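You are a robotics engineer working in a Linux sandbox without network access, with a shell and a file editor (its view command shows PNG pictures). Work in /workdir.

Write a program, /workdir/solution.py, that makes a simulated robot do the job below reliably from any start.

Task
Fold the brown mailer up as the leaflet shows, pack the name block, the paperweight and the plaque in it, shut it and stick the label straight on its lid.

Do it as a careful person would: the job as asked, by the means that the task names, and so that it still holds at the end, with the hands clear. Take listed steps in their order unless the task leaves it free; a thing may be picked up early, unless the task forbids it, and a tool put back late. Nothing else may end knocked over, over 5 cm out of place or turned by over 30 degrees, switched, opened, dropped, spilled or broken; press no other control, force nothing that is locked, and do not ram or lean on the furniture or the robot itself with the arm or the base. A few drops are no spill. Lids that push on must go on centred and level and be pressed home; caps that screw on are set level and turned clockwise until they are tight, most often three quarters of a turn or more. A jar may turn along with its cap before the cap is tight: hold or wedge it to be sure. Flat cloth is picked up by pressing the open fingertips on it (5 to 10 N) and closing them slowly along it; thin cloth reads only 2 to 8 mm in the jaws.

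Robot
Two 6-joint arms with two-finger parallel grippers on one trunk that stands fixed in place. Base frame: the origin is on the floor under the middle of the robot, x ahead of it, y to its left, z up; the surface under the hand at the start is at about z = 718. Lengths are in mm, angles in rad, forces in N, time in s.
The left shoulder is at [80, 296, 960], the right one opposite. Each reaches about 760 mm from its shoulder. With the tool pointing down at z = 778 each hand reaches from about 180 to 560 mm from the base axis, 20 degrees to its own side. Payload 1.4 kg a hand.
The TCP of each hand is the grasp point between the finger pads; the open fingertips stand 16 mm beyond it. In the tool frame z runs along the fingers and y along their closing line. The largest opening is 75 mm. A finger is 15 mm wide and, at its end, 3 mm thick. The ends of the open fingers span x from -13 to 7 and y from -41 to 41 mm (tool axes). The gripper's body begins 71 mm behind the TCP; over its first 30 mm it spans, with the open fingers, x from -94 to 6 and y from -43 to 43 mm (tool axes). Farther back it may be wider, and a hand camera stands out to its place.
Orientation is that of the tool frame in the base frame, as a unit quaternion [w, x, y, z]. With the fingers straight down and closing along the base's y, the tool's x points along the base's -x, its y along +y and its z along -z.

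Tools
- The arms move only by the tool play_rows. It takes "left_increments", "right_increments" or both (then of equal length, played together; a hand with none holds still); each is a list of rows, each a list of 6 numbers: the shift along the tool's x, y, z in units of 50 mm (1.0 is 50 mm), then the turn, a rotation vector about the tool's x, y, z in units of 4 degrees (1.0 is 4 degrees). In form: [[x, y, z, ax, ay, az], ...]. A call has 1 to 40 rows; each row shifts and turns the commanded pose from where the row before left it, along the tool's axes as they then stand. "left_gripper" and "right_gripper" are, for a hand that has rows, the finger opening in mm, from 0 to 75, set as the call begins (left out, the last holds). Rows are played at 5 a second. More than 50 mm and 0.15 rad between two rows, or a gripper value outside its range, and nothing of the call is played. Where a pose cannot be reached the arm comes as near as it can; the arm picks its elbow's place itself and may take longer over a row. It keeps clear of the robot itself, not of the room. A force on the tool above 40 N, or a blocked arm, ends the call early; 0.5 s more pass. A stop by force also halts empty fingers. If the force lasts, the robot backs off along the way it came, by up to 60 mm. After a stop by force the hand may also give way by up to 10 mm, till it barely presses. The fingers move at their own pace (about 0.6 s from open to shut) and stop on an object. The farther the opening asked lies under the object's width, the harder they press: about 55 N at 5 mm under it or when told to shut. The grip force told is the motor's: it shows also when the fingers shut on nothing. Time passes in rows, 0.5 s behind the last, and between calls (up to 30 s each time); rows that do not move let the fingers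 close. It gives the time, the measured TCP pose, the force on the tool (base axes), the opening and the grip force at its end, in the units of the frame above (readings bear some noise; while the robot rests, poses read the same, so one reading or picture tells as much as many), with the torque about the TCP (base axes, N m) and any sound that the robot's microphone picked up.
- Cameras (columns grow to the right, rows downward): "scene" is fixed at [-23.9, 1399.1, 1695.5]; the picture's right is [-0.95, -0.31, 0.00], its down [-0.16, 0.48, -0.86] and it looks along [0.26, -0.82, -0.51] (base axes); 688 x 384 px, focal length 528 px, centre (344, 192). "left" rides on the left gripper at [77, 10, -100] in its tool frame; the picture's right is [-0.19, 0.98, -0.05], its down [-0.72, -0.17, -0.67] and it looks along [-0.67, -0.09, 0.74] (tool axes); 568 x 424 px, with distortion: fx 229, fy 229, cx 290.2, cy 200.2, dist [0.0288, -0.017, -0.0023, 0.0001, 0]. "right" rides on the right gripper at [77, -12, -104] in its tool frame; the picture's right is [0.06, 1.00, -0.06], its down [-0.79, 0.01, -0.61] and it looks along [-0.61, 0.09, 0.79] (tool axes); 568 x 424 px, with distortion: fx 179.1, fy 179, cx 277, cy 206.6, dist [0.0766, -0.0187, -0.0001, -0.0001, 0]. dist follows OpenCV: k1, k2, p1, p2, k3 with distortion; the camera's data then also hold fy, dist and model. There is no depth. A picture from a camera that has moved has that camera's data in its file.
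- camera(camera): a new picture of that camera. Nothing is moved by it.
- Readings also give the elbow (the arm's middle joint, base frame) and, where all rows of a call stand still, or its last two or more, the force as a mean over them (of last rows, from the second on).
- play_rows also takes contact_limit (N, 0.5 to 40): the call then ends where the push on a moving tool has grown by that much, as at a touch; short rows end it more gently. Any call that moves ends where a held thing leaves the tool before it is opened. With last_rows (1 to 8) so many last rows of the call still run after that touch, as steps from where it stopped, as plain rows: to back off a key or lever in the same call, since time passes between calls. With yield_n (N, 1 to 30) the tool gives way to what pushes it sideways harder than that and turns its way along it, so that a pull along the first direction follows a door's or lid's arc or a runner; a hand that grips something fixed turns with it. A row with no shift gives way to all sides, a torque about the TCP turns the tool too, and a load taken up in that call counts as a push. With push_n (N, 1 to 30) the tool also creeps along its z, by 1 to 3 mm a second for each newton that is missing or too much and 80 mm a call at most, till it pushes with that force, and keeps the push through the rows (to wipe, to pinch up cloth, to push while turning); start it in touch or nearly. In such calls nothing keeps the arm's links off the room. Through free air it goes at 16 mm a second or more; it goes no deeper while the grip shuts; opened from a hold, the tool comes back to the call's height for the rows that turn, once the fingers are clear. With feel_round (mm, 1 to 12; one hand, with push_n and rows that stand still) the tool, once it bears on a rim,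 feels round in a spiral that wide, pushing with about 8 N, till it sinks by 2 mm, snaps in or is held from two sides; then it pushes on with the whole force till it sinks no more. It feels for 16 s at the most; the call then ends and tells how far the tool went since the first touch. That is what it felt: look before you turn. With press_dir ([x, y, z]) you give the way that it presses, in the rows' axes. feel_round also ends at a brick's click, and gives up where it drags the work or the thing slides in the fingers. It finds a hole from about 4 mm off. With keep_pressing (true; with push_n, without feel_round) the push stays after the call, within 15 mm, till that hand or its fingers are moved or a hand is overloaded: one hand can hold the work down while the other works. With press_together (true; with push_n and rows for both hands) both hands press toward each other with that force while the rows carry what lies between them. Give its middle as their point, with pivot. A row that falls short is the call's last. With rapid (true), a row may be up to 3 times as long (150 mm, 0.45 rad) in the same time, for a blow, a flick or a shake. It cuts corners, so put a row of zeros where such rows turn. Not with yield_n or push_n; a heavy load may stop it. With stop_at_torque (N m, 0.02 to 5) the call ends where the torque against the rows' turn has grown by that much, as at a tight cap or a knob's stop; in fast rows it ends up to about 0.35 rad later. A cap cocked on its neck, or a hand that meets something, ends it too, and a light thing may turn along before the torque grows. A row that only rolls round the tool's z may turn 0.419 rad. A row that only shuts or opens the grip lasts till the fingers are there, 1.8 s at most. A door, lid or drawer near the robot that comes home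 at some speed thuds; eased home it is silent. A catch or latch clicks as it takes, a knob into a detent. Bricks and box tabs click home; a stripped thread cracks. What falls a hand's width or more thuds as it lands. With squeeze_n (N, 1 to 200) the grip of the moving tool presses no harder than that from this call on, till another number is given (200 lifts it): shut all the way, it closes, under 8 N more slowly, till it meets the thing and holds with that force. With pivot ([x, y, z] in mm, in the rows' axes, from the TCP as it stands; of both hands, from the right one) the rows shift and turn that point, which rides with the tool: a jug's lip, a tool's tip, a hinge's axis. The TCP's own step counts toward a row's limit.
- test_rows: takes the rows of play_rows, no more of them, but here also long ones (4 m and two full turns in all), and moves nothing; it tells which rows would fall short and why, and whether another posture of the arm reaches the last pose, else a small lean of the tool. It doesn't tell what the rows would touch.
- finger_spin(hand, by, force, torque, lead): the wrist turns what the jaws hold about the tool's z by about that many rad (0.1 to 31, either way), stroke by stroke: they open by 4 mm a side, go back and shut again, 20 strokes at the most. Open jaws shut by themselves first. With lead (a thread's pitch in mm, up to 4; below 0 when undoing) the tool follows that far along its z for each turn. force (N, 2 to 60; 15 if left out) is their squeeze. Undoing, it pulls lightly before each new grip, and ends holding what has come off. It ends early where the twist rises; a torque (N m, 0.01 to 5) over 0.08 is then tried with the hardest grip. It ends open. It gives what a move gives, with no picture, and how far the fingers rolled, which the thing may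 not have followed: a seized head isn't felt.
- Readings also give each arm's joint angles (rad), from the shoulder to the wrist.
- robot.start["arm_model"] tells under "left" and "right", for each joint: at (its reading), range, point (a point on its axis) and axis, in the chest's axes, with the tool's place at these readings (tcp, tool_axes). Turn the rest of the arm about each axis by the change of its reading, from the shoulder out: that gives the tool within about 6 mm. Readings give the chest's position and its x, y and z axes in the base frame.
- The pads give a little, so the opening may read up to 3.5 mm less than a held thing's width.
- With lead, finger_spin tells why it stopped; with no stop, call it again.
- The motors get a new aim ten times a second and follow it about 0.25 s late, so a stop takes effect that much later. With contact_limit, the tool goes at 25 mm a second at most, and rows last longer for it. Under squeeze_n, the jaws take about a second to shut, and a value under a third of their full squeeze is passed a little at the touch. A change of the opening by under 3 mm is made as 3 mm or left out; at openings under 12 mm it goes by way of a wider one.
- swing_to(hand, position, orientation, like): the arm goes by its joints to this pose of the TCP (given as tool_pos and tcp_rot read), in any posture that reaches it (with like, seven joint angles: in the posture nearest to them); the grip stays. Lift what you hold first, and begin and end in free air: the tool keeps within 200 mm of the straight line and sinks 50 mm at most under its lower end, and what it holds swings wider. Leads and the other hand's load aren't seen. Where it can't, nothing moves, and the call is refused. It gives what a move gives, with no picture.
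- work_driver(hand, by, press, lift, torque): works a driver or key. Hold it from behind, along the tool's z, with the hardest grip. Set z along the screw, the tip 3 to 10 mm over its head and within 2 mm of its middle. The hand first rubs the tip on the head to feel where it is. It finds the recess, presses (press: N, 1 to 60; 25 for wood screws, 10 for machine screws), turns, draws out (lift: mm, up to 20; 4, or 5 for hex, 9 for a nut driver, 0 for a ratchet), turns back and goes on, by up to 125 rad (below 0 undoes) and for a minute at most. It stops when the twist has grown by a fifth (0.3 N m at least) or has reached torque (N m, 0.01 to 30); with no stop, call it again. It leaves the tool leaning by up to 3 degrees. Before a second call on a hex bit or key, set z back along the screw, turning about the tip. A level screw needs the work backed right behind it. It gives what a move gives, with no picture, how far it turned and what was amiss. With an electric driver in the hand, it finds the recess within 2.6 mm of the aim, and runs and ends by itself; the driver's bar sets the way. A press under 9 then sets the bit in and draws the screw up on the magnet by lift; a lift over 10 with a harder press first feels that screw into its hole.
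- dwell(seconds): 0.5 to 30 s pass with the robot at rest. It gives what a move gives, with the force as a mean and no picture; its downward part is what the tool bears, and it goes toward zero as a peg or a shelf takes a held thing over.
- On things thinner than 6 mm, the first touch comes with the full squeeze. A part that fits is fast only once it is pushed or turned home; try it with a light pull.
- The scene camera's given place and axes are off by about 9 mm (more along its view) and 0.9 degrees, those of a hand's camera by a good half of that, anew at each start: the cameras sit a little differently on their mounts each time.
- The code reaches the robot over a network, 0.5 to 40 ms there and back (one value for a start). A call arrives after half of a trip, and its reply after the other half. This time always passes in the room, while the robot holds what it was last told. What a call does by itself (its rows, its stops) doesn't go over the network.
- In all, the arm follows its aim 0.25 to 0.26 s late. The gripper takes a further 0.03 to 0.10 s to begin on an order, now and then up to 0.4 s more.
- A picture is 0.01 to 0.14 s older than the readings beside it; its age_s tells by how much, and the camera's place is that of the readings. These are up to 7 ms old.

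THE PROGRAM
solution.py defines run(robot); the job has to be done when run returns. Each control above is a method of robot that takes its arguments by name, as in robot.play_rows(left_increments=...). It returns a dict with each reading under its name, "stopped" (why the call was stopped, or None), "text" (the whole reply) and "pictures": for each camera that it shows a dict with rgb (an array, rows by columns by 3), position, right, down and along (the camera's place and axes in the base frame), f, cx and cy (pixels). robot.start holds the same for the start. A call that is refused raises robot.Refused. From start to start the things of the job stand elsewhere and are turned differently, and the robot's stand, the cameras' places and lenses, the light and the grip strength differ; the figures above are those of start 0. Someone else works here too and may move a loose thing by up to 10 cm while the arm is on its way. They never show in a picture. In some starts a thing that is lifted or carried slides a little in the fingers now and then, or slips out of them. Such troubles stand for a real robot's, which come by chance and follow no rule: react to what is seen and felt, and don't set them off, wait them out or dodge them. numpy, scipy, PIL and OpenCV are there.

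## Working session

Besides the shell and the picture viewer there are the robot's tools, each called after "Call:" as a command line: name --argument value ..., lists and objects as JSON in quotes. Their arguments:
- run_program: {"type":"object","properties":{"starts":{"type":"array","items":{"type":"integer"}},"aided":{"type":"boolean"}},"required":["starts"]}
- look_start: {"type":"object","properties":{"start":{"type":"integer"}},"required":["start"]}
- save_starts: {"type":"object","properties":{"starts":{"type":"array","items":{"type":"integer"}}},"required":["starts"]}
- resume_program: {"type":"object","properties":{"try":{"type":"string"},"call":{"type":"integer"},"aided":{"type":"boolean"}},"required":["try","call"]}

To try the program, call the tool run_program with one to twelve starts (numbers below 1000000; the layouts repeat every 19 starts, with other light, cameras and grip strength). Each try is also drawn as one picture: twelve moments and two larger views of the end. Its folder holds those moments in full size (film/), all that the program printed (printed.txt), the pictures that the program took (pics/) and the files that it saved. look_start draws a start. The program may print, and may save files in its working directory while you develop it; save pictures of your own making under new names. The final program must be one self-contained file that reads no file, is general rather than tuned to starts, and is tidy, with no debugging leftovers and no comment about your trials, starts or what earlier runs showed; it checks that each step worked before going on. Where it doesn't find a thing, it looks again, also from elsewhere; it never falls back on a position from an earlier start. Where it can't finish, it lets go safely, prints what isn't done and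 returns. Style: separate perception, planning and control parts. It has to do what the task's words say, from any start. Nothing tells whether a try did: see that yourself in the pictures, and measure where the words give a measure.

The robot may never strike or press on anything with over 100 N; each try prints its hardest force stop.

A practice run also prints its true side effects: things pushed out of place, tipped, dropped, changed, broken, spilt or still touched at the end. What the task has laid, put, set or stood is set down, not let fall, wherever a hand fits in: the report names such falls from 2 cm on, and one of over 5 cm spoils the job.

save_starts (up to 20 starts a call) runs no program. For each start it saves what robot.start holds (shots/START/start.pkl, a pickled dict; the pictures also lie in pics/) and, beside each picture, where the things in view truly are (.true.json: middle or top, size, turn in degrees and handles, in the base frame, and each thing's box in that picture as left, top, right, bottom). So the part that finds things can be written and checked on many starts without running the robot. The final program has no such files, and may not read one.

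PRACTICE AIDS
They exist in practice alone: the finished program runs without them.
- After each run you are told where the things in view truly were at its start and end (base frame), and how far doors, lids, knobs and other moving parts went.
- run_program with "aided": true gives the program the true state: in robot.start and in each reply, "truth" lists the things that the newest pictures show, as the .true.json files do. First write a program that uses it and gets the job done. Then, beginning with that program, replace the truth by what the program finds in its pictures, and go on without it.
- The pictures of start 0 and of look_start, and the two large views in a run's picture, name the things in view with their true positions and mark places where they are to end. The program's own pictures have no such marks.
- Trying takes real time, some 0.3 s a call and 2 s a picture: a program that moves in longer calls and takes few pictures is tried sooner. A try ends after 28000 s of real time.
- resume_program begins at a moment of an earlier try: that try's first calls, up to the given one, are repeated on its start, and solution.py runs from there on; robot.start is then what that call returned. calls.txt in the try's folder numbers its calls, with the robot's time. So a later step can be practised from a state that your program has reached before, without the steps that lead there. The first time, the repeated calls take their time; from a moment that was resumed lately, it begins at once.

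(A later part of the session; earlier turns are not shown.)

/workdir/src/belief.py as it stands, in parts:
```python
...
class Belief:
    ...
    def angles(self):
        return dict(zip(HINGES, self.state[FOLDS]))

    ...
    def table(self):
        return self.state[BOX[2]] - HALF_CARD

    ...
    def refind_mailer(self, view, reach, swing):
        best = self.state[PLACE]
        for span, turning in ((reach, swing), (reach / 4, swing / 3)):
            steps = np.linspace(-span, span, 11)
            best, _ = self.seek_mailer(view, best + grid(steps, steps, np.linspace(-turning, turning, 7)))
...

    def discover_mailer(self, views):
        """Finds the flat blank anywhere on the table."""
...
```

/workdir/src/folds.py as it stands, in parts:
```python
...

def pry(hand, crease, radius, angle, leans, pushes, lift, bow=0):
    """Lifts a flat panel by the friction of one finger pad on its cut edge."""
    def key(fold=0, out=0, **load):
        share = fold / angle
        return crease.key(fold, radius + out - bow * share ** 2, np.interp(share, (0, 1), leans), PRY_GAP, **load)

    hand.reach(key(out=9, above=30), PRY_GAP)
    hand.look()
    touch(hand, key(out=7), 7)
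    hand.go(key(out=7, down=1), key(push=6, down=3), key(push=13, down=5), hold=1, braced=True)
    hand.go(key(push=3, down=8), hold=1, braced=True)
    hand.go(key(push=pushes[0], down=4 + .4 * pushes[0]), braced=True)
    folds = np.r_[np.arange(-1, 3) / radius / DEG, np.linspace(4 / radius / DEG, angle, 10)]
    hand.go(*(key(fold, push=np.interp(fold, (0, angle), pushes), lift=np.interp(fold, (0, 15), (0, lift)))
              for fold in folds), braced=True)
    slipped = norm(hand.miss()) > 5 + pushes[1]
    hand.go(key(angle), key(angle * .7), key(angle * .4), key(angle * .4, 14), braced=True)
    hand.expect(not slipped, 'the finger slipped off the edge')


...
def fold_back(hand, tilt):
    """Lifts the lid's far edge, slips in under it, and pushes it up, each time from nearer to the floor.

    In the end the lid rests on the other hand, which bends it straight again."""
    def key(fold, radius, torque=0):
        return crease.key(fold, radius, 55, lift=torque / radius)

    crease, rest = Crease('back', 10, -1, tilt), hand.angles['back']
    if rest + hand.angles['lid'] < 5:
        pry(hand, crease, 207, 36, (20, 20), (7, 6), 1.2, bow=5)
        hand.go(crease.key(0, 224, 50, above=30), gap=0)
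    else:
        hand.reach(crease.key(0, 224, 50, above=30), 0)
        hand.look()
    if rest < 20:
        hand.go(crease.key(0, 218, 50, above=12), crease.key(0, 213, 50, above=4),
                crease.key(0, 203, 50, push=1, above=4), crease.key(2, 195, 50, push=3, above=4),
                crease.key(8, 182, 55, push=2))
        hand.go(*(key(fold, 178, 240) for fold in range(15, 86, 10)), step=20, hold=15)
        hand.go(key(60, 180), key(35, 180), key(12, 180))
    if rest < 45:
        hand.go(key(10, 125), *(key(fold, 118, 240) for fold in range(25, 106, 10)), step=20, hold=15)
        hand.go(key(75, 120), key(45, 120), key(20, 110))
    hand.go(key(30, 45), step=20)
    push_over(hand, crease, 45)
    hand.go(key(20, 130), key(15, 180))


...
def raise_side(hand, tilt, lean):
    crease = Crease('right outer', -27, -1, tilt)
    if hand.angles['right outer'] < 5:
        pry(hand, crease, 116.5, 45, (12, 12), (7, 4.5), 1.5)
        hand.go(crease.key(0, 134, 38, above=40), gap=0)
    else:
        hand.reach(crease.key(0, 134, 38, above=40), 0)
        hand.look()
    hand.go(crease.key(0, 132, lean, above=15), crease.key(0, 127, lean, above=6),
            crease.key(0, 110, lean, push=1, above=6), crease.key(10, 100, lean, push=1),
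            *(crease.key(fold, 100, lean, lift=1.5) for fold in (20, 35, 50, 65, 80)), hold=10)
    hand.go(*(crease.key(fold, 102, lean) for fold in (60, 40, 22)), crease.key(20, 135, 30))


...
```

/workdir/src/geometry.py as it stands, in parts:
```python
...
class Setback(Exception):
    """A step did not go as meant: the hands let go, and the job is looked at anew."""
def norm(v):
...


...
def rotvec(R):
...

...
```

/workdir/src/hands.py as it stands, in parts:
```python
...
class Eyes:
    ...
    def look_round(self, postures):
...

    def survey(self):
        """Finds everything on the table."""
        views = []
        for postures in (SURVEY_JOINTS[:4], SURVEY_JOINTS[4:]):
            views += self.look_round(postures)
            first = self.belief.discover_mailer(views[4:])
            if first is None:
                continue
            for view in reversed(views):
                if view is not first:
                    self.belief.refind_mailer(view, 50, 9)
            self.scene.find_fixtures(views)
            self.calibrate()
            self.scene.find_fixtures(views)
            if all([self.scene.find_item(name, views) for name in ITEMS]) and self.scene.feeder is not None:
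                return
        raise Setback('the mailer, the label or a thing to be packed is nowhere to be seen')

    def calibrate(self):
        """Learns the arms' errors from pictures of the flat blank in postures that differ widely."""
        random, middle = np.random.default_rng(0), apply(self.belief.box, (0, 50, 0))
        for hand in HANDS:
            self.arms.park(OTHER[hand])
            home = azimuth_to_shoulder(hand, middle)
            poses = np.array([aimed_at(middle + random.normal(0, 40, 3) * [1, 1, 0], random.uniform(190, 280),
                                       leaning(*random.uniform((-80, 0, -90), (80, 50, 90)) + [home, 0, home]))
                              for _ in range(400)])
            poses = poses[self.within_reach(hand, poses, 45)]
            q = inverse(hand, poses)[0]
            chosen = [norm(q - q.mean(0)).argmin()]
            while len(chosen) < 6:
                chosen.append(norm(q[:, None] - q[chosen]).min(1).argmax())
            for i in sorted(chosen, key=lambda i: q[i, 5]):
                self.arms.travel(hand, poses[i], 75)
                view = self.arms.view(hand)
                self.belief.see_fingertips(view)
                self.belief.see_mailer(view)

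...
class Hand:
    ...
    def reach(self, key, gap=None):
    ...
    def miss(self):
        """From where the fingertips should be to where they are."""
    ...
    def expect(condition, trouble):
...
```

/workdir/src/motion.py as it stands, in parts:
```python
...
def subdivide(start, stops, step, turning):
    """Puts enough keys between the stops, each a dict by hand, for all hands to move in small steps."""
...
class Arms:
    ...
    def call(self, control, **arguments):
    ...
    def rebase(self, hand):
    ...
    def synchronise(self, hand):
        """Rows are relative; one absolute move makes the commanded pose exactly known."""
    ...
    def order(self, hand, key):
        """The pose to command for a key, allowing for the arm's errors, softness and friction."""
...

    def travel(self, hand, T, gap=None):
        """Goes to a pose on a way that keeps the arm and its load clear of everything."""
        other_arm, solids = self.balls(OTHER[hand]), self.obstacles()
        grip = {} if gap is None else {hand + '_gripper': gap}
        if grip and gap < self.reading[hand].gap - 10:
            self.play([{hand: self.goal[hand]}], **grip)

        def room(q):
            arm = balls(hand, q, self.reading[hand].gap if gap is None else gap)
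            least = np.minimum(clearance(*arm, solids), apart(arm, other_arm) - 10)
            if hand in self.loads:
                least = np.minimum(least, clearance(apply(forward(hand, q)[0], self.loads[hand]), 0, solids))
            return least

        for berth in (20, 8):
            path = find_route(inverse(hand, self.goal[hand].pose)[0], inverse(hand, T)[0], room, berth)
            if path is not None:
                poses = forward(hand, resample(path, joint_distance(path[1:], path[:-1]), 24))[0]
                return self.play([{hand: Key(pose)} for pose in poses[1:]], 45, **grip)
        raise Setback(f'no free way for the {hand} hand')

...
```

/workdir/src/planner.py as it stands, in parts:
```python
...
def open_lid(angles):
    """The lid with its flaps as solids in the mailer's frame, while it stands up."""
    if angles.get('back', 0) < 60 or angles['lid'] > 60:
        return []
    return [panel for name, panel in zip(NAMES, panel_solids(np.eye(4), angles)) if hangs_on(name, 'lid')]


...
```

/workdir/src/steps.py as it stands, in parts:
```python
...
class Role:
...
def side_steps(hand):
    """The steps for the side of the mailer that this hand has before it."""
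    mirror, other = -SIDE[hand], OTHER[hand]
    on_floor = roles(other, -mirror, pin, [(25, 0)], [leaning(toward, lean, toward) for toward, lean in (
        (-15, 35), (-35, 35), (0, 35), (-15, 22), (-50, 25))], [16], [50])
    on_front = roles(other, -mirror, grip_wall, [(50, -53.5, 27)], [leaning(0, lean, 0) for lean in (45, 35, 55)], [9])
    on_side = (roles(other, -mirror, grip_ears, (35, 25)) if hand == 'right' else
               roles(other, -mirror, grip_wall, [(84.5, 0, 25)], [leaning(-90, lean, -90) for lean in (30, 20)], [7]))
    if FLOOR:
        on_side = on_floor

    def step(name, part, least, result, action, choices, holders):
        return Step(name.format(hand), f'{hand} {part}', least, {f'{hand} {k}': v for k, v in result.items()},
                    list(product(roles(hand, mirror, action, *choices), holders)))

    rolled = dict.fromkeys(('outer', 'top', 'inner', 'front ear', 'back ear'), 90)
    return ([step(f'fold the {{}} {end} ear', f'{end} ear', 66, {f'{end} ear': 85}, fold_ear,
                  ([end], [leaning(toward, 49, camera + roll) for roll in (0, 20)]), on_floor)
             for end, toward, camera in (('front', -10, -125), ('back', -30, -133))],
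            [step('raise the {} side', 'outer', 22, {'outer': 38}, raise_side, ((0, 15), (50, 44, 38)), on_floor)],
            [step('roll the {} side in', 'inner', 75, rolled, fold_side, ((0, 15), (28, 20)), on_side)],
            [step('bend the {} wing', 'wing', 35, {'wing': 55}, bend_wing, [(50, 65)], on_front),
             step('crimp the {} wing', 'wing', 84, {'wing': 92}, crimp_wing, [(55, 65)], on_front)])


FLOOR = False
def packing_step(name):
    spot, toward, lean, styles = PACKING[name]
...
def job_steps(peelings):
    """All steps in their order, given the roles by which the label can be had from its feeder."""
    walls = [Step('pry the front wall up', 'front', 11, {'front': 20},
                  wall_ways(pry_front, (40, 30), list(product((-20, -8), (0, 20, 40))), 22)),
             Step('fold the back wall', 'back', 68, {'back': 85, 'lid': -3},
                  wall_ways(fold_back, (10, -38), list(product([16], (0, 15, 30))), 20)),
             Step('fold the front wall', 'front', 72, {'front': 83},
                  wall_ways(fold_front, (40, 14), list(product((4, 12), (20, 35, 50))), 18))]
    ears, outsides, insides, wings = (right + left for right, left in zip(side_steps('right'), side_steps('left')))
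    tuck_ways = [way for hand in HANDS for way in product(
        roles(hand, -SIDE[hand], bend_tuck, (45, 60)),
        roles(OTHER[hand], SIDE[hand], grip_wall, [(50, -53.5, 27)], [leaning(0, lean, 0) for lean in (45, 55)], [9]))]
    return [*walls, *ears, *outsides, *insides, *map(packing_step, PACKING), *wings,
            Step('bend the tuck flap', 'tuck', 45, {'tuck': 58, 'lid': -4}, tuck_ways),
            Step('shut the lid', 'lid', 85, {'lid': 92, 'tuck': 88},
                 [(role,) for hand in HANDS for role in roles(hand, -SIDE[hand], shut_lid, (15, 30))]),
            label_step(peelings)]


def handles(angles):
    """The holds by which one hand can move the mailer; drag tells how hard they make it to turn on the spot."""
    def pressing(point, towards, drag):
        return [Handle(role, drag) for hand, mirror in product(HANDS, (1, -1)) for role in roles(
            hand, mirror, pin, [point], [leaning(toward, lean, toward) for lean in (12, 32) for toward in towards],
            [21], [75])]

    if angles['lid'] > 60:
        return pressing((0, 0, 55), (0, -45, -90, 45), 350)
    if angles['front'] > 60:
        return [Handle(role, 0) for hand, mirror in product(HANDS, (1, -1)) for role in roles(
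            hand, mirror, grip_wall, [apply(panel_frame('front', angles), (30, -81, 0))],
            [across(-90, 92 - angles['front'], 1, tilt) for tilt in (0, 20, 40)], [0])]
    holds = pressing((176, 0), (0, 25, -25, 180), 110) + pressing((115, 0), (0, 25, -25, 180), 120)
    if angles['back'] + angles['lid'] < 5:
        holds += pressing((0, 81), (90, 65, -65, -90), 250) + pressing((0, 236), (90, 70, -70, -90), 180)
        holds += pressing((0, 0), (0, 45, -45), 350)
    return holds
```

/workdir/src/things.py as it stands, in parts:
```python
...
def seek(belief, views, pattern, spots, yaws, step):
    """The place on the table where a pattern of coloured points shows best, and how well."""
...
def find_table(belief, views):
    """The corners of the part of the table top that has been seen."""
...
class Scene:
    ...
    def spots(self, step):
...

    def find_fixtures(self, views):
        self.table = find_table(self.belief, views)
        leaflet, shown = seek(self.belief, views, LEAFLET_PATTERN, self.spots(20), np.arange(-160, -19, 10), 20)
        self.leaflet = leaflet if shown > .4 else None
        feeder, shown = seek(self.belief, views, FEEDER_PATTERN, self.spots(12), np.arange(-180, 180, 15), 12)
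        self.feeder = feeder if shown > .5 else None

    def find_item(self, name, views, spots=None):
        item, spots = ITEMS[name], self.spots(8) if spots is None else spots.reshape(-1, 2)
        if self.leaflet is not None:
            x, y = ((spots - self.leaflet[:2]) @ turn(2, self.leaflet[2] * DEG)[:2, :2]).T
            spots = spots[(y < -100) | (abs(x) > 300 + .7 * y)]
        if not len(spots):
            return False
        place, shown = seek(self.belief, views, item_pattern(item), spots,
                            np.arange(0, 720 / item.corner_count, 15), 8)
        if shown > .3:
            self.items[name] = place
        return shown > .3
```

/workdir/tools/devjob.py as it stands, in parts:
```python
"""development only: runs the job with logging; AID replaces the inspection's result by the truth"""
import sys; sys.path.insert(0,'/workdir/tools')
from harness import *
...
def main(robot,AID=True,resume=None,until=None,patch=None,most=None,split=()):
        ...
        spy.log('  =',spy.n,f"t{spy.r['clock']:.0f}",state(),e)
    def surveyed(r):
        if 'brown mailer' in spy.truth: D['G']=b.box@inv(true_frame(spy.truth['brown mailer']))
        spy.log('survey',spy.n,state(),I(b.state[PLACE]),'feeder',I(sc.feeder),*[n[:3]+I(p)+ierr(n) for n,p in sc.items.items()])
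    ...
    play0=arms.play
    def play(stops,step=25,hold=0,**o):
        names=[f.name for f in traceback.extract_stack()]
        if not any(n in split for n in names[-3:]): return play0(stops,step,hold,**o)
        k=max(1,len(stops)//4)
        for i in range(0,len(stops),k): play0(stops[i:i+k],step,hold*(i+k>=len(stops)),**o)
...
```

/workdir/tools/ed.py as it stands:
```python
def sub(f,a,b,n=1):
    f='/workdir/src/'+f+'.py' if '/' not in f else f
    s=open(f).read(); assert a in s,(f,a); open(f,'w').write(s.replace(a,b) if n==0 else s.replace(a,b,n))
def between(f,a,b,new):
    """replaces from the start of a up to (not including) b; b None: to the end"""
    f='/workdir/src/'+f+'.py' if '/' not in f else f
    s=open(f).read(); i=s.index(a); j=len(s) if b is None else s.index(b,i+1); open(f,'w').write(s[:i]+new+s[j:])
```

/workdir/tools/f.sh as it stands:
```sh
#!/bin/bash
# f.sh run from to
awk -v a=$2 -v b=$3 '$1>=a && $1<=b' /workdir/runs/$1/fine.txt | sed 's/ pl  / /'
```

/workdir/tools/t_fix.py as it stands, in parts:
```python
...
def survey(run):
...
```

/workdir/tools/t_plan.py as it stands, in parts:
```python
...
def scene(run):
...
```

```bash
cd /workdir; export OMP_NUM_THREADS=1; grep -h "stopped in row\|short by\|held thing" runs/08*/log.txt | cut -c1-260 | sed 's/[0-9]\+/N/g' | sort | uniq -c; cat > /tmp/e.py <<'E'
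import sys; sys.path.insert(0,'/workdir/tools')
from ed import *
between('things','    def find_fixtures','    def find_item','''    def find_fixtures(self, views, enough):
        self.table = find_table(self.belief, views)
        leaflet, shown = seek(self.belief, views, LEAFLET_PATTERN, self.spots(20), np.arange(-160, -19, 10), 20)
        self.leaflet = leaflet if shown > enough else None
        feeder, shown = seek(self.belief, views, FEEDER_PATTERN, self.spots(12), np.arange(-180, 180, 15), 12)
        self.feeder = feeder if shown > 1.5 * enough else None
        return self.leaflet is not None and self.feeder is not None

''')
between('hands','    def survey','    def calibrate','''    def survey(self):
        """Finds everything on the table."""
        views = []
        for postures, enough in ((SURVEY_JOINTS[:4], 1), (SURVEY_JOINTS[4:], .7), (SURVEY_JOINTS[2:6], 0)):
            views += self.look_round(postures)
            first = self.belief.discover_mailer(views[4:])
            if first is None:
                continue
            for view in reversed(views):
                if view is not first:
                    self.belief.refind_mailer(view, 50, 9)
            if self.scene.find_fixtures(views, enough):
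                self.calibrate()
                self.scene.find_fixtures(views, 0)
                if all([self.scene.find_item(name, views) for name in ITEMS]):
                    return
        raise Setback('the mailer, the label or a thing to be packed is nowhere to be seen')

''')
sub('folds','''    slipped = norm(hand.miss()) > 5 + pushes[1]
''','')
sub('folds','''    hand.expect(not slipped, 'the finger slipped off the edge')
''','')
between('folds','def pry(','    hand.reach(key(out=9','''def pry(hand, crease, radius, angle, leans, pushes, lift):
    """Lifts a flat panel by the friction of one finger pad on its cut edge, till a crease yields."""
    def key(fold=0, out=0, **load):
        return crease.key(fold, radius + out, np.interp(fold, (0, angle), leans), PRY_GAP, **load)

''')
sub('folds',"pry(hand, crease, 207, 36, (20, 20), (7, 6), 1.2, bow=5)","pry(hand, crease, 207, 22, (16, 16), (8, 9), 1.2)")
sub('folds',"pry(hand, crease, 116.5, 45, (12, 12), (7, 4.5), 1.5)","pry(hand, crease, 116.5, 28, (12, 12), (8.5, 10), 1.5)")
sub('folds',"hand.angles['right outer'] < 5","hand.angles['right outer'] < 15")
sub('folds',"rest + hand.angles['lid'] < 5","rest < 10")
sub('steps',"product((4, 12), (20, 35, 50))","product((0, -6, 6), (20, 35, 50))")
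sub('steps',"def pressing(point, towards, drag):","def pressing(point, towards, drag, gap=75):")
sub('steps',"[21], [75])]","[19], [gap])]")
sub('steps',"holds = pressing((176, 0), (0, 25, -25, 180), 110) + pressing((115, 0), (0, 25, -25, 180), 120)\n    if angles['back'] + angles['lid'] < 5:",
"y, gap = (-10, 60) if angles['back'] > 40 else (0, 75)\n    holds = pressing((176, y), (0, 25, -25, 180), 110, gap) + pressing((115, y * 1.4), (0, 25, -25, 180), 120, gap)\n    if angles['back'] + angles['lid'] < 5:")
sub('planner','''"""The lid with its flaps as solids in the mailer's frame, while it stands up."""''','''"""The lid with its flaps as solids in the mailer's frame, while it stands up."""''')
between('motion','    def play','    def travel','''    def send(self, rows, options):
        increments = {hand + '_increments': [] for hand in rows[0]}
        for row in rows:
            for hand, key in row.items():
                move = inv(self.command[hand].pose) @ key.pose
                increments[hand + '_increments'].append(
                    np.r_[move[:3, 3] / 50, rotvec(move[:3, :3]) / (4 * DEG)].tolist())
            self.command.update(row)
        return self.call('play_rows', **increments, **options)

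    def play(self, stops, step=25, hold=0, **options):
        """Moves through stops, each a dict of keys by hand, and rests for some rows at the last.

        It goes on after a harmless stop: card that leaves the fingers, or a peak in a force that was meant."""
        hands = list(stops[0])
        peaks = 2 * any(stop[hand].force.any() for stop in [self.goal, *stops] for hand in hands)
        rows = [{hand: self.order(hand, key) for hand, key in row.items()}
                for row in subdivide(self.goal, stops + stops[-1:] * hold, step, .12)]
        self.goal.update(stops[-1])
        while rows := subdivide(self.command, rows, 49, .145):
            reply = self.send(rows[:40], options)
            if not reply['stopped'] and 'short by' not in reply['text']:
                rows = rows[40:]
                continue
            stop = re.search(r'row (\\d+).*(held thing|the force)', reply['text'])
            peaks -= bool(stop) and stop[2] == 'the force'
            if not stop or peaks < 0 or any(hand in self.loads for hand in hands):
                for hand in hands:
                    self.rebase(hand)
                raise Setback(f'a move ended early ({reply["stopped"] or "out of reach"})')
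            rows = rows[min(int(stop[1]), len(rows)) - 1:]
            self.command.update(rows[0])
            for hand in hands:
                self.synchronise(hand)

''')
E
python /tmp/e.py; tools/f.sh 087_start43 405 437; cat > solution.py <<'E'
import sys; sys.path.insert(0,'/workdir/tools')
from devjob import *
import steps
steps.FLOOR=True
def run(robot): main(robot,resume='087_start43/at405',most=2,until='pack')
E
```

```text
      3 !! N a move ended early (stopped in row N (left hand): the force @ advance:N move_mailer:N drag:N
      1 !! N a move ended early (stopped in row N (left hand): the force @ fold:N fold_back:N
      1 !! N a move ended early (stopped in row N (left hand): the force @ fold:N fold_back:N pry:N
      1 !! N a move ended early (stopped in row N (left hand): the force @ fold:N fold_side:N
      2 !! N a move ended early (stopped in row N (left hand): the force @ fold:N pin:N touch:N
      1 !! N a move ended early (stopped in row N (left hand): the force on the tool passed its limit at N N (the readings are from after the stop); the commanded pose is now the measured one) @ fold:N pry_front:N pry:N
      1 !! N a move ended early (stopped in row N (right hand): the arm @ fold:N fold_back:N reach:N travel:N
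      1 !! N a move ended early (stopped in row N (right hand): the force @ fold:N fold_back:N push_over:N
      2 !! N a move ended early (stopped in row N (right hand): the force @ fold:N fold_side:N
      6 > N left hand out of reach, approached as far as the arm can: row N (row N: the arm would meet the robot's body; short by N.N mm and N.N rad)
      9 > N right hand out of reach, approached as far as the arm can: row N (row N: the arm would meet the robot's body; short by N.N mm and N.N rad)
      9 > N stopped in row N (left hand): the force on the tool passed its limit at N N (the readings are from after the stop); the commanded pose is now the measured one
      1 > N stopped in row N (right hand): the arm was blocked; the commanded pose is now the measured one
      3 > N stopped in row N (right hand): the force on the tool passed its limit at N N (the readings are from after the stop); the commanded pose is now the measured one
      2 > N stopped in row N (right hand): the held thing left the tool; the commanded pose is now the measured one
      1 END -N N m N m m N N N m m N N !N the finger slipped off the edge N !N the finger slipped off the edge N !N a move ended early (stopped in row N (le !N could not roll the right side in: a move STOP could not roll the right side in: a move ended early (
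      1 END -N m !N the paperweight has gone m m !N a move ended early (stopped in row N (le !N the finger slipped off the edge N N m m N m N !N there is no room to fold the right back !N there is no room to fold the right back !N there is no room to fold th
      1 END -N m m N !N a move ended early (stopped in row N (le !N a move ended early (stopped in row N (r N m m N m N N N N !N the finger slipped off the edge N m !N the finger slipped off the edge !N the finger slipped off the edge !N the finger slippe
      1 END N !N a move ended early (stopped in row N (le !N a move ended early (out of reach) !N a move ended early (out of reach) !N could not pry the front wall up: a move STOP could not pry the front wall up: a move ended early (out of reach) [N,N,-N] fN 
      1 END N !N the finger slipped off the edge N m !N the finger slipped off the edge N N m m m N N N N !N a move ended early (stopped in row N (ri !N could not roll the right side in: a move STOP could not roll the right side in: a move ended early (stopped 
      1 END N N N N m m N N N N !N a move ended early (stopped in row N (ri !N could not roll the right side in: a move STOP could not roll the right side in: a move ended early (stopped in row N (right hand): the force on the tool passed its limit at N N (the re
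      1 END N N m m !N the finger slipped off the edge !N the finger slipped off the edge !N a move ended early (stopped in row N (ri N m N [N,N,N] fN bN rfe-N rbe-N lfe-N lbe-N nam[N,-N,N,-N,N] pla[N,-N,N,-N,N] pap[N,-N,N,N,N] lab[-N,N
      1 END N m !N a move ended early (stopped in row N (l N m !N the paperweight has moved N !N a move ended early (stopped in row N (le !N a move ended early (stopped in row N (le m !N could not fold the front wall: a move en STOP could not fold the front 
      1 END N m m !N a move ended early (stopped in row N (l N N m !N no free way for the right hand !N no free way for the right hand STOP no free way for the right hand [N,N,-N] fN bN lN lfe-N nam[N,-N,N,N,N] pla[-N,-N,N,N,N] pap[-N,-N,
      1 END N m m !N the name block has gone m m N !N a move ended early (stopped in row N (le !N could not fold the back wall: a move end STOP could not fold the back wall: a move ended early (stopped in row N (left hand): the force on the tool passed its limit 
406 r[417,-132,282] d[2,-1,0] F[0,3,2] g75
407 l[-83,-61,166] d[0,0,0] F[0,2,0] g24
408 l[-85,-2,77] d[0,0,0] F[-1,-3,1] g24
410 l[-85,22,22] d[0,0,0] F[-1,-3,1] g24
411 l[-85,21,22] d[1,1,0] F[1,0,4] g2 lbe89 y63
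412 l[-85,16,9] d[1,0,1] F[1,0,10] g2 b93
413 l[-86,18,11] d[0,2,1] F[1,-1,-1] g2
414 l[-83,17,11] d[0,1,1] F[1,0,-3] g24 b85 lfe90 lbe87 lo33 y66
415 l[-83,4,16] d[0,-1,-2] F[-1,1,-2] g24
416 l[-84,4,16] d[0,-2,-1] F[0,2,1] g2 lbe91
417 l[-75,3,8] d[9,-3,0] F[1,-5,13] g4 f87 b92 lfe104 lbe105
418 l[-76,3,7] d[9,-3,-1] F[1,-3,17] g3
419 r[415,-142,280] d[1,-2,-1] F[-1,1,-1] g0
420 r[219,-33,44] d[0,0,1] F[0,-1,2] g0 x400
422 r[131,-34,89] d[-3,-1,1] F[1,0,-2] g0 ro62 rt4 lfe102 lbe103
423 r[100,-9,97] d[-3,-1,1] F[0,2,-2] g0 ro81 ri3
424 r[77,-9,40] d[-1,0,-3] F[3,-2,4] g50 rfe89 ro88 rt79 ri44
425 r[75,-8,31] d[-2,1,-2] F[-1,0,4] g38 ri57
426 r[79,-9,21] d[-1,0,-1] F[0,1,3] g27 rt81 ri75
427 r[85,-8,20] d[0,1,5] F[1,-2,2] g16 rt69 ri102 lfe100 lbe100
428 r[83,-7,20] d[0,0,0] F[1,-2,1] g16
429 r[76,-20,75] d[3,-1,-2] F[-2,3,-1] g16 rfe87 ro61 rt44 ri59 lfe91 lbe91 y54 tilt3
430 l[-83,3,9] d[9,9,7] F[0,-1,0] g2 ro58 x407 y57
431 l[-85,2,16] d[9,11,8] F[0,0,-1] g22 ro53 lbe87 yaw-92 tilt0
432 l[-87,-17,77] d[6,8,9] F[1,4,-2] g22
433 sw 
434 sw  ro50 ri56
435 l[-71,-51,101] d[1,1,-1] F[3,3,-2] g75 f84
437 r[66,-17,198] d[-1,-1,1] F[-1,2,1] g75
```

Call:
resume_program --try "087_start43" --call 405 --aided true

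```text
start 43: the program ran to its end; ended at 1019 s after 58 calls; force stops 0; side effects: none; picture: runs/090_start43/film.png
truly, at the start (base frame, mm): brown mailer middle [424.0, 35.0, 727.0], turned -129.0 degrees; name block middle [550.0, 259.0, 735.0], turned -27.0 degrees; brown mailer inside top [427.0, 32.0, 729.0], turned -129.0 degrees; paperweight middle [452.0, 266.0, 734.0], turned 74.0 degrees; plaque middle [659.0, 201.0, 734.0], turned -131.0 degrees; label middle [504.0, -354.0, 801.0], turned -87.0 degrees; brown mailer left front ear middle [430.0, 169.0, 727.0], turned to -0.0 degrees (shut 90.0, open 0.0); brown mailer right front ear middle [294.0, 0.0, 727.0], turned to -0.0 degrees (shut 90.0, open 0.0); brown mailer right inner wall middle [313.0, -104.0, 727.0], turned to 0.0 degrees (shut 90.0, open 0.0); brown mailer right wall top middle [332.0, -80.0, 727.0], turned to 0.0 degrees (shut 90.0, open 0.0); brown mailer front wall middle [361.0, 85.0, 727.0], turned to 0.0 degrees (shut 90.0, open 0.0); brown mailer right outer wall middle [352.0, -56.0, 727.0], turned to -0.0 degrees (shut 90.0, open 0.0); brown mailer left outer wall middle [497.0, 125.0, 727.0], turned to -0.0 degrees (shut 90.0, open 0.0); brown mailer left wall top middle [516.0, 149.0, 727.0], turned to 0.0 degrees (shut 90.0, open 0.0); brown mailer left inner wall middle [535.0, 173.0, 727.0], turned to 0.0 degrees (shut 90.0, open 0.0); brown mailer right back ear middle [419.0, -100.0, 727.0], turned to 0.0 degrees (shut 90.0, open 0.0)
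truly, at the end (base frame, mm): brown mailer middle [398.0, 64.0, 727.0], turned -90.0 degrees; name block middle [550.0, 259.0, 735.0], turned -27.0 degrees; brown mailer inside top [402.0, 64.0, 729.0], turned -90.0 degrees; plaque middle [659.0, 201.0, 734.0], turned -131.0 degrees; label middle [504.0, -354.0, 801.0], turned -87.0 degrees; brown mailer left inner wall middle [399.0, 229.0, 772.0], turned to 0.6 degrees (shut 90.0, open 0.0); brown mailer left wall top middle [399.0, 203.0, 757.0], turned to 0.4 degrees (shut 90.0, open 0.0); brown mailer left lid wing middle [477.0, 161.0, 831.0], turned to 0.1 degrees (shut 90.0, open 0.0); brown mailer left front ear middle [364.0, 149.0, 756.0], turned to 91.0 degrees (shut 90.0, open 0.0); brown mailer left outer wall middle [398.0, 176.0, 741.0], turned to 30.1 degrees (shut 90.0, open 0.0); brown mailer left back ear middle [431.0, 150.0, 756.0], turned to 87.0 degrees (shut 90.0, open 0.0); label feeder middle [547.0, -352.0, 763.0], turned -87.0 degrees; brown mailer tuck flap middle [503.0, 63.0, 901.0], turned to -1.1 degrees (shut 90.0, open 0.0); brown mailer right wall top middle [397.0, -64.0, 769.0], turned to 33.0 degrees (shut 90.0, open 0.0); brown mailer front wall middle [340.0, 65.0, 754.0], turned to 81.9 degrees (shut 90.0, open 0.0); brown mailer right inner wall middle [397.0, -42.0, 787.0], turned to 69.9 degrees (shut 90.0, open 0.0)
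truly, parts that move: brown mailer left front ear turns from 90 (shut) to 0 (open) degrees: -0 at the start, -31.1 to 153.6 on the way, 91 at the end; brown mailer right front ear turns from 90 (shut) to 0 (open) degrees: -0 at the start, -31.1 to 147.3 on the way, 87.3 at the end; brown mailer right inner wall turns from 90 (shut) to 0 (open) degrees: 0 at the start, -1.4 to 123.2 on the way, 69.9 at the end; brown mailer right wall top turns from 90 (shut) to 0 (open) degrees: 0 at the start, -0.9 to 60.2 on the way, 33 at the end; brown mailer front wall turns from 90 (shut) to 0 (open) degrees: 0 at the start, 0 to 147.5 on the way, 81.9 at the end; brown mailer right outer wall turns from 90 (shut) to 0 (open) degrees: -0 at the start, -0 to 90.5 on the way, 44.5 at the end; brown mailer left outer wall turns from 90 (shut) to 0 (open) degrees: -0 at the start, -0 to 74.2 on the way, 30.1 at the end; brown mailer left wall top turns from 90 (shut) to 0 (open) degrees: 0 at the start, -7.2 to 14 on the way, 0.4 at the end
```

```bash
cd /workdir; tools/f.sh 090_start43 405 436; grep -n "def fold_side\|def side\|def roll" -r dev/acts.py; ls runs | head -100 | tr '\n' ' '
```

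```text
406 r[416,-133,281] d[1,-2,-1] F[1,2,2] g75
407 l[-83,-61,165] d[0,0,-1] F[0,1,-1] g50
408 l[-24,1,31] d[1,1,0] F[0,-3,2] g50
410 l[-25,-2,2] d[0,-2,0] F[-3,-4,17] g50 lo31
411 l[-26,-4,1] d[-1,-4,-3] F[1,0,14] g50
412 r[416,-134,281] d[1,-3,-1] F[0,0,-1] g0
413 r[218,-27,44] d[0,0,1] F[0,0,2] g0
415 r[131,-30,90] d[-3,-1,1] F[0,1,-2] g0 ro63
416 r[99,-6,98] d[-2,-1,0] F[0,1,0] g0 ro82 rt5 ri3
417 r[75,-4,42] d[-1,1,0] F[-1,0,5] g50 rfe90 rbe96 ro90 rt56 ri64
418 r[74,-4,32] d[-2,1,-1] F[0,1,4] g38 rbe89 ro88 ri81
419 r[78,-2,27] d[0,2,5] F[2,-3,16] g28 rbe91 ro90 rt48 ri101
420 r[83,-2,23] d[0,3,8] F[4,-9,24] g17 ri117
421 r[86,-2,21] d[2,3,8] F[5,-9,28] g11 rt51 ri123
422 r[77,1,20] d[-8,6,5] F[-2,0,3] g30 b76 rbe89 rt40 ri111
423 r[86,-6,68] d[1,-1,-2] F[0,0,-2] g30 rfe87 rbe87 ro65 rt35 ri70
424 r[82,-5,65] d[1,-1,-1] F[4,-1,1] g0 ro55 rt37 ri74
425 r[71,-6,55] d[-9,-2,-2] F[-2,0,17] g0 b79 rbe121 ro69 ri77
426 r[71,-3,59] d[-9,2,2] F[0,-3,4] g0 rbe117 ro68
427 r[82,-21,119] d[1,-2,0] F[0,0,-2] g0 ro50 rt33 ri64
428 l[-25,-2,4] d[0,-2,0] F[0,2,0] g50
429 l[-42,-8,62] d[-1,-3,-2] F[1,-1,-2] g50
430 l[-70,-2,125] d[-1,0,-1] F[0,0,-2] g75 rbe89
432 r[84,-63,166] d[-1,-1,0] F[-1,2,-1] g75
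434 r[416,-132,281] d[1,-1,-1] F[0,2,0] g75
435 l[-70,-1,126] d[-1,0,0] F[1,3,-1] g50
436 l[-24,0,32] d[1,0,0] F[-1,0,1] g50
108:def roll_side(c,h,M):
002_start0 003_start0 005_start0 006_start0 007_start0 008_start0 009_start0 010_start0 011_start0 012_start0 013_start0 014_start0 015_start0 016_start0 017_start0 018_start0 019_start0 019_start1 019_start3 019_start5 020_start0 021_start0 022_start8 023_start8 024_start8 025_start8 026_start0 027_start27 027_start46 027_start8 028_start8 029_start27 029_start46 029_start8 030_start8 031_start8 032_start6 033_start27 033_start46 033_start8 034_start17 034_start3 034_start8 035_start8 036_start8 037_start8 038_start8 039_start8 040_start27 040_start3 040_start8 041_start8 042_start8 043_start8 044_start8 045_start8 046_start8 047_start8 048_start8 049_start8 050_start8 051_start8 052_start8 053_start8 054_start8 055_start8 056_start8 057_start8 058_start8 059_start8 060_start8 061_start8 062_start8 063_start8 064_start8 065_start8 066_start8 067_start8 068_start8 069_start8 070_start8 071_start8 072_start8 073_start8 074_start8 075_start8 076_start6 076_start8 077_start8 078_start8 079_start8 080_start38 080_start41 081_start39 081_start40 081_start42 081_start43 081_start44 081_start47 081_start48 
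```

View /workdir/runs/090_start43/film.png

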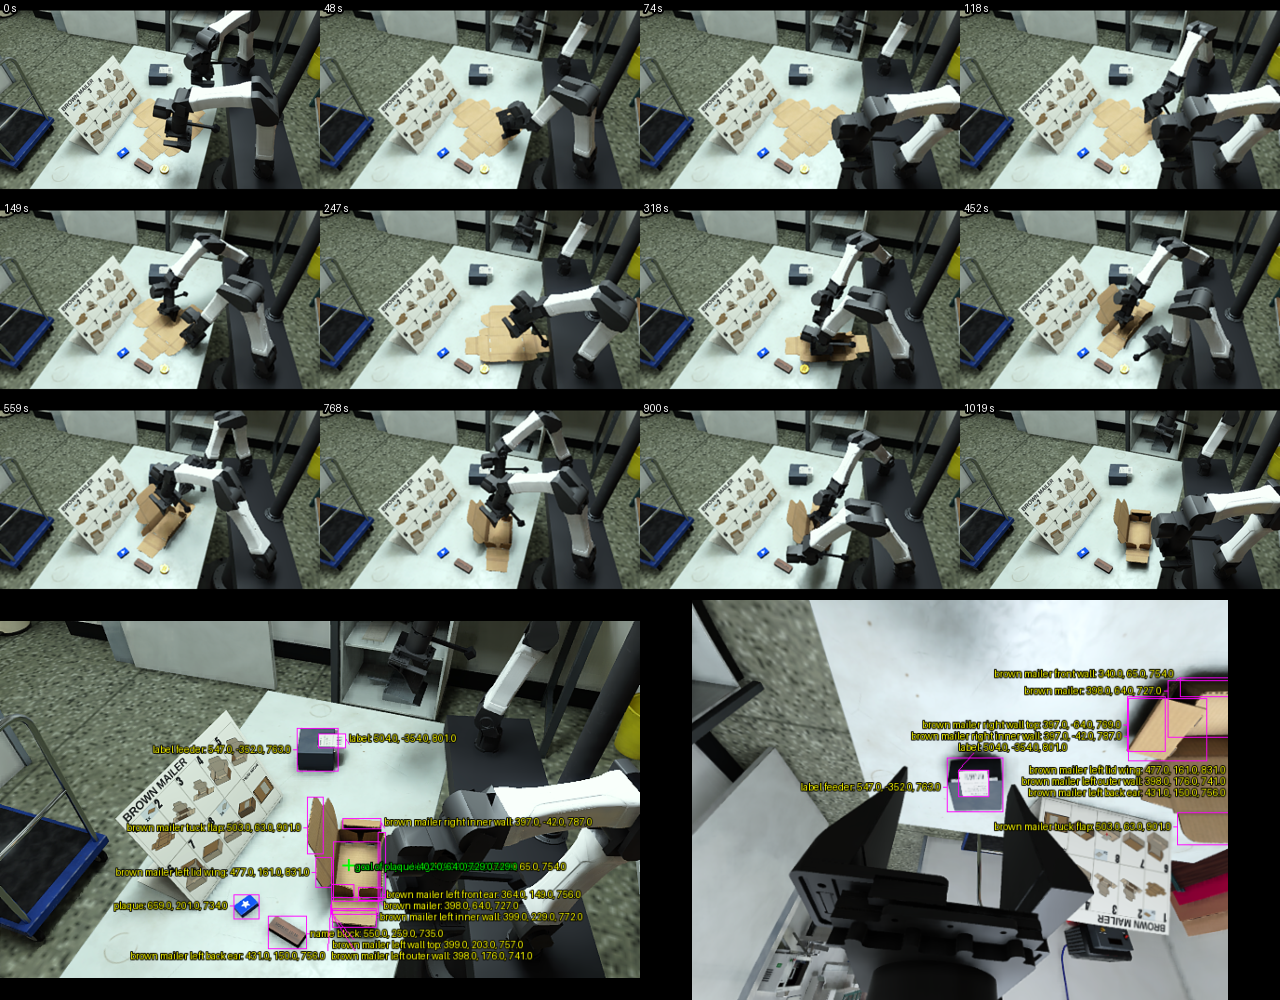

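```bash
cd /workdir; cat > /tmp/e.py <<'E'
import sys; sys.path.insert(0,'/workdir/tools')
from ed import *
sub('steps',"    if FLOOR:\n        on_side = on_floor\n","")
sub('steps',"FLOOR = False\n","")
E
python /tmp/e.py; cat > solution.py <<'E'
import sys; sys.path.insert(0,'/workdir/tools')
from devjob import *
def run(robot): main(robot,resume='087_start43/at405',most=2)
E
sed -n 95,135p dev/acts.py
```

```text
def hold_wall(c,h,M):
    k=-SIDE[h]; L=lambda z:M@at([84.5*k,0,z],ori(-90,30,-90))
    transit(c,h,L(68),36); c.go(**{h:L(25)}); c.go(**G(h,0),hold=4,squeeze_n=25); c.go(**{h:(L(25),-7*Z)}); return c.goal[h]
def let_go(c,h,gap=30):
    T=c.goal[h][0]; c.go(**{h:T}); c.go(**G(h,gap),hold=3); c.go(**{h:up(T,65)})
def raise_side(c,h,M,pin):
    k=-SIDE[h]; S='R' if k>0 else 'L'
    C=Crease(M,'outer'+S,-27,-k,40); transit(c,h,C.key(0,116.5,12,dz=25,du=7),40)
    flick(c,h,C,'outer'+S,116.5,45,10,1.5,pin,12,5)
    assert now(c,'outer'+S)>4
    C=Crease(M,'outer'+S,-27,-k,0)
    c.go(**{h:[C.key(0,132,40,dz=60),C.key(0,132,50,dz=15),C.key(0,127,50,dz=6),C.key(0,110,50,1,dz=6),C.key(10,100,50,1)]},**G(h,0)); c.say('under',h)
    c.go(**{h:[C.key(f,100,np.interp(f,[40,80],[50,30]),lift=1.5) for f in (20,35,50,65)]}); c.say('up',h)
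def roll_side(c,h,M):
    k=-SIDE[h]
    K=lambda x,z,g,F,az=-90,le=28:(M@at([k*x,-3,z],ori(az,le,-90,k),[1,k*(g/2+1.5),16]),M[:3,:3]@[k*F[0],0,F[1]])
    c.go(**{h:K(100,98,0,(-1.5,0),-55,32)},squeeze_n=200)
    c.go(**{h:[K(76,98,50,(-2,0),-70,30),K(58,88,50,(-2,-2)),K(50,72,50,(-2,-3)),K(48,59,50,(0,-4)),K(50,42,50,(0,-4))]},**G(h,50)); c.say('c',h)
    for x,z,g,F in [(55.5,33,38,(0,-4)),(64,22,27,(0,-4)),(74,15,16,(0,-3)),(80,13,6,(0,-3))]:
        c.go(**{h:K(x,z,g,F)},**G(h,g),hold=1); c.say('r%d'%x,h)
    c.go(**{h:K(69,15,30,(0,0))},**G(h,30),hold=3); c.say('open',h)
    c.go(**{h:K(69,70,30,(0,0))}); c.go(**{h:K(79,66,0,(0,0))},**G(h,0),hold=2)
    c.go(**{h:[K(79,57,0,(0,-f)) for f in (0,8,16)]},hold=2); c.say('home',h)
    c.go(**{h:[K(79,57,0,(0,0)),K(79,75,0,(0,0))]}); c.say('off',h)
def flick(c,h,C,name,R,f1,pre,load,pin,a=7,late=None,share=.7):
    """friction lift of a flat edge"""
    c.go(**{h:[C.key(0,R,a,dz=20,du=9),C.key(0,R,a,dz=7,du=8),C.key(0,R,a,dz=1.5,du=7),C.key(0,R,a,du=7,down=7)]},**G(h,C.gap),hold=1); w=C.where(c,h)
    dz=apply(inv(C.H)@c.pose(h),C.at())[2]+2; C.H=up(C.H,dz)
    duo(c,h,[C.key(0,R,a,du=7,down=2),C.key(0,R,a,down=2),C.key(0,R,a,pre*.5,down=2+pre*.15),C.key(0,R,a,pre,down=2+pre*.3)],pin,share,hold=1); w0=C.where(c,h)
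    F0=C.H[:3,:3].T@c.r[h+'_ft_force']
    duo(c,h,[C.key(0,R,a,pre,down=2)]+[C.key(f,R,a,np.interp(f,[3,12],[pre,late or pre]),load*min(1,f/15)) for f in np.r_[np.array([0,1,2,3.5])/R/DEG,np.linspace(0,f1,9)[1:]]],pin,share); w1=C.where(c,h); f=now(c,name)
    F1=C.H[:3,:3].T@c.r[h+'_ft_force']
    duo(c,h,[C.key(f1,R+4,a),C.key(0,R+8,a,dz=R*np.sin(f1*DEG))],pin)
    print(name,w,'|',w0,F0.round(0),'|',w1,F1.round(0),'lift',f,'rest',now(c,name)); return dz
def raise_side(c,h,M,pin):
    k=-SIDE[h]; S='R' if k>0 else 'L'
    C=Crease(M,'outer'+S,-27,-k,40); transit(c,h,C.key(0,116.5,12,dz=25,du=7),40)
    dz=flick(c,h,C,'outer'+S,116.5,45,7,1.5,pin,12,5)
    assert now(c,'outer'+S)>4
    C=Crease(up(M,dz),'outer'+S,-27,-k,0)
    c.go(**{h:[C.key(0,132,40,dz=60),C.key(0,132,50,dz=15),C.key(0,127,50,dz=6),C.key(0,110,50,1,dz=6),C.key(10,100,50,1)]},**G(h,0)); c.say('under',h)
```

Call:
resume_program --try "087_start43" --call 405 --aided true

```text
start 43: the program ran to its end; ended at 1036 s after 69 calls; force stops 0; side effects: none; picture: runs/091_start43/film.png
truly, at the start (base frame, mm): brown mailer middle [424.0, 35.0, 727.0], turned -129.0 degrees; name block middle [550.0, 259.0, 735.0], turned -27.0 degrees; brown mailer inside top [427.0, 32.0, 729.0], turned -129.0 degrees; paperweight middle [452.0, 266.0, 734.0], turned 74.0 degrees; plaque middle [659.0, 201.0, 734.0], turned -131.0 degrees; label middle [504.0, -354.0, 801.0], turned -87.0 degrees; brown mailer left front ear middle [430.0, 169.0, 727.0], turned to -0.0 degrees (shut 90.0, open 0.0); brown mailer right front ear middle [294.0, 0.0, 727.0], turned to -0.0 degrees (shut 90.0, open 0.0); brown mailer right inner wall middle [313.0, -104.0, 727.0], turned to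 0.0 degrees (shut 90.0, open 0.0); brown mailer right wall top middle [332.0, -80.0, 727.0], turned to 0.0 degrees (shut 90.0, open 0.0); brown mailer front wall middle [361.0, 85.0, 727.0], turned to 0.0 degrees (shut 90.0, open 0.0); brown mailer right outer wall middle [352.0, -56.0, 727.0], turned to -0.0 degrees (shut 90.0, open 0.0); brown mailer left outer wall middle [497.0, 125.0, 727.0], turned to -0.0 degrees (shut 90.0, open 0.0); brown mailer left wall top middle [516.0, 149.0, 727.0], turned to 0.0 degrees (shut 90.0, open 0.0); brown mailer left inner wall middle [535.0, 173.0, 727.0], turned to 0.0 degrees (shut 90.0, open 0.0); brown mailer right back ear middle [419.0, -100.0, 727.0], turned to 0.0 degrees (shut 90.0, open 0.0)
truly, at the end (base frame, mm): brown mailer middle [401.0, 69.0, 727.0], turned -89.0 degrees; name block middle [550.0, 259.0, 735.0], turned -27.0 degrees; brown mailer inside top [405.0, 70.0, 729.0], turned -89.0 degrees; plaque middle [659.0, 201.0, 734.0], turned -131.0 degrees; label middle [504.0, -354.0, 801.0], turned -87.0 degrees; brown mailer left inner wall middle [400.0, 235.0, 770.0], turned to 1.2 degrees (shut 90.0, open 0.0); brown mailer left wall top middle [400.0, 209.0, 755.0], turned to 1.2 degrees (shut 90.0, open 0.0); brown mailer left lid wing middle [477.0, 167.0, 832.0], turned to 0.1 degrees (shut 90.0, open 0.0); brown mailer left front ear middle [370.0, 154.0, 754.0], turned to 89.9 degrees (shut 90.0, open 0.0); brown mailer left outer wall middle [400.0, 182.0, 740.0], turned to 28.2 degrees (shut 90.0, open 0.0); brown mailer left back ear middle [433.0, 156.0, 756.0], turned to 87.1 degrees (shut 90.0, open 0.0); label feeder middle [547.0, -352.0, 763.0], turned -87.0 degrees; brown mailer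 tuck flap middle [504.0, 70.0, 902.0], turned to -1.1 degrees (shut 90.0, open 0.0); brown mailer front wall middle [347.0, 69.0, 754.0], turned to 88.4 degrees (shut 90.0, open 0.0); brown mailer lid middle [478.0, 70.0, 831.0], turned to -14.6 degrees (shut 90.0, open 0.0); brown mailer right inner wall middle [402.0, -50.0, 780.0], turned to 68.2 degrees (shut 90.0, open 0.0)
truly, parts that move: brown mailer left front ear turns from 90 (shut) to 0 (open) degrees: -0 at the start, -0 to 91 on the way, 89.9 at the end; brown mailer right front ear turns from 90 (shut) to 0 (open) degrees: -0 at the start, -0 to 89.9 on the way, 87.3 at the end; brown mailer right inner wall turns from 90 (shut) to 0 (open) degrees: 0 at the start, 0 to 116.6 on the way, 68.2 at the end; brown mailer right wall top turns from 90 (shut) to 0 (open) degrees: 0 at the start, 0 to 70.1 on the way, 37.5 at the end; brown mailer front wall turns from 90 (shut) to 0 (open) degrees: 0 at the start, 0 to 92.7 on the way, 88.4 at the end; brown mailer right outer wall turns from 90 (shut) to 0 (open) degrees: -0 at the start, -0 to 90.4 on the way, 29.7 at the end; brown mailer left outer wall turns from 90 (shut) to 0 (open) degrees: -0 at the start, -0 to 37.1 on the way, 28.2 at the end; brown mailer left wall top turns from 90 (shut) to 0 (open) degrees: 0 at the start, 0 to 1.4 on the way, 1.2 at the end
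```

```bash
cd /workdir; python tools/l.py 091; tools/f.sh 091_start43 415 470
```

```text
== 091_start43
S10@405 F405 r+1[0,28]r0 =[399,70,-89] f88 b85 ro50 rt38 ri57 lo29 F441 r+1[15,28]r0 =[401,69,-89] ro30 ri68 !! 472 could not roll the right side in: it does not stay as it sho @ complete:46
415 l[-89,3,16] d[-1,-2,-1] F[1,0,-3] g24 lo30
416 l[-87,3,17] d[0,-2,-1] F[0,0,1] g2 lfe86
417 l[-87,4,5] d[1,-2,-2] F[2,-1,8] g2 f92 b90 lfe88
418 l[-87,4,5] d[1,-2,-2] F[1,0,7] g2
419 r[413,-142,281] d[1,-2,0] F[-1,-1,-1] g0 lbe89
420 r[216,-31,44] d[0,1,1] F[0,-1,0] g0
422 r[128,-32,90] d[-3,-1,2] F[0,4,-2] g0 ro64 rt4
423 r[96,-8,96] d[-3,-1,0] F[1,-1,-1] g0 rfe89 ro84 ri3
424 r[75,-7,40] d[1,-1,-2] F[0,0,4] g51 ro90 rt66 ri56
425 r[72,-6,31] d[-1,0,-2] F[0,0,2] g38 ri68
426 r[79,-7,20] d[2,0,-2] F[-2,1,3] g27 rt70 ri86
427 r[84,-8,14] d[2,-1,-1] F[-1,-2,2] g17 ri102 y65
428 r[87,-8,13] d[2,-2,0] F[-1,0,10] g9 ri111 lfe90 lbe90
429 r[86,-6,15] d[0,0,0] F[-4,2,-1] g30 ro89 rt64 ri101
430 r[88,-8,67] d[2,-2,-2] F[0,-1,-2] g30 ro66 rt41 ri64
431 r[82,-8,65] d[1,-2,-1] F[3,-3,1] g0 ro56 rt43 ri67
432 r[84,-11,53] d[3,-5,-4] F[0,-2,21] g0 ri76
433 r[82,-7,58] d[1,-1,1] F[4,-5,4] g0
434 r[82,-21,117] d[2,-1,-1] F[0,0,-2] g0 rt38 ri57
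435 l[-86,5,7] d[0,-1,-1] F[0,-1,0] g2
436 l[-80,6,7] d[0,0,-1] F[2,0,-1] g22 f88 b85 rfe87 lbe87 y70
437 l[-81,-14,66] d[-1,-2,-2] F[1,3,-2] g22
438 l[-66,-1,126] d[-1,0,0] F[1,-1,-1] g75 ro50
440 r[89,-65,167] d[1,-1,1] F[-2,3,0] g75
442 r[417,-141,282] d[-1,-2,0] F[0,1,0] g75
443 l[-66,-1,126] d[-1,-1,0] F[0,0,0] g30
444 l[-85,0,69] d[0,0,1] F[-1,-2,1] g30
446 l[-85,6,15] d[-1,1,-2] F[0,-2,2] g30
447 l[-85,5,15] d[0,1,-2] F[1,0,1] g2 lbe90
448 l[-86,5,8] d[-1,-1,0] F[-1,-5,17] g2 f93 b90
449 l[-85,4,8] d[-1,0,0] F[-2,-5,14] g2
450 r[418,-142,283] d[-1,-1,1] F[0,2,1] g0
451 r[217,-27,45] d[-1,1,0] F[0,0,0] g0
453 r[130,-29,94] d[-3,0,4] F[0,-1,-2] g0
454 r[98,-5,99] d[-3,0,2] F[2,-3,0] g0
455 r[85,-8,42] d[9,-3,-1] F[0,0,3] g50 rbe86 ro21 rt54 ri83
456 r[87,-9,31] d[11,-4,-2] F[1,-1,4] g38 rbe88 ro17 rt57 ri95
457 r[89,-8,20] d[10,-3,-2] F[0,0,3] g27 ro13 rt63 ri106
458 r[89,-8,13] d[6,-3,-2] F[0,1,2] g16 ro19 rt68 ri113
459 r[89,-8,11] d[5,-3,-2] F[1,0,2] g6 ro22 ri115
460 r[85,-6,15] d[-1,-1,0] F[0,-2,0] g30 ro18 rt63 ri117
461 r[88,-7,70] d[3,-2,0] F[0,0,-3] g30
462 r[81,-6,67] d[1,-1,1] F[3,-1,-1] g0
463 r[96,-29,40] d[15,-24,-17] F[2,-1,1] g0 rt60
464 r[81,-7,55] d[1,-1,-2] F[-4,3,-2] g0
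465 r[82,-22,117] d[2,-2,-2] F[-1,2,-1] g0
466 l[-86,4,10] d[0,2,2] F[-1,-2,1] g2 x402
467 l[-85,5,10] d[0,2,2] F[0,0,1] g22 f88 b85 ri68 lbe87 lo28
468 l[-88,-15,68] d[-2,-1,0] F[2,3,-2] g22
469 l[-71,-2,125] d[0,-1,-1] F[0,-3,-1] g75 ro30 rt38
```

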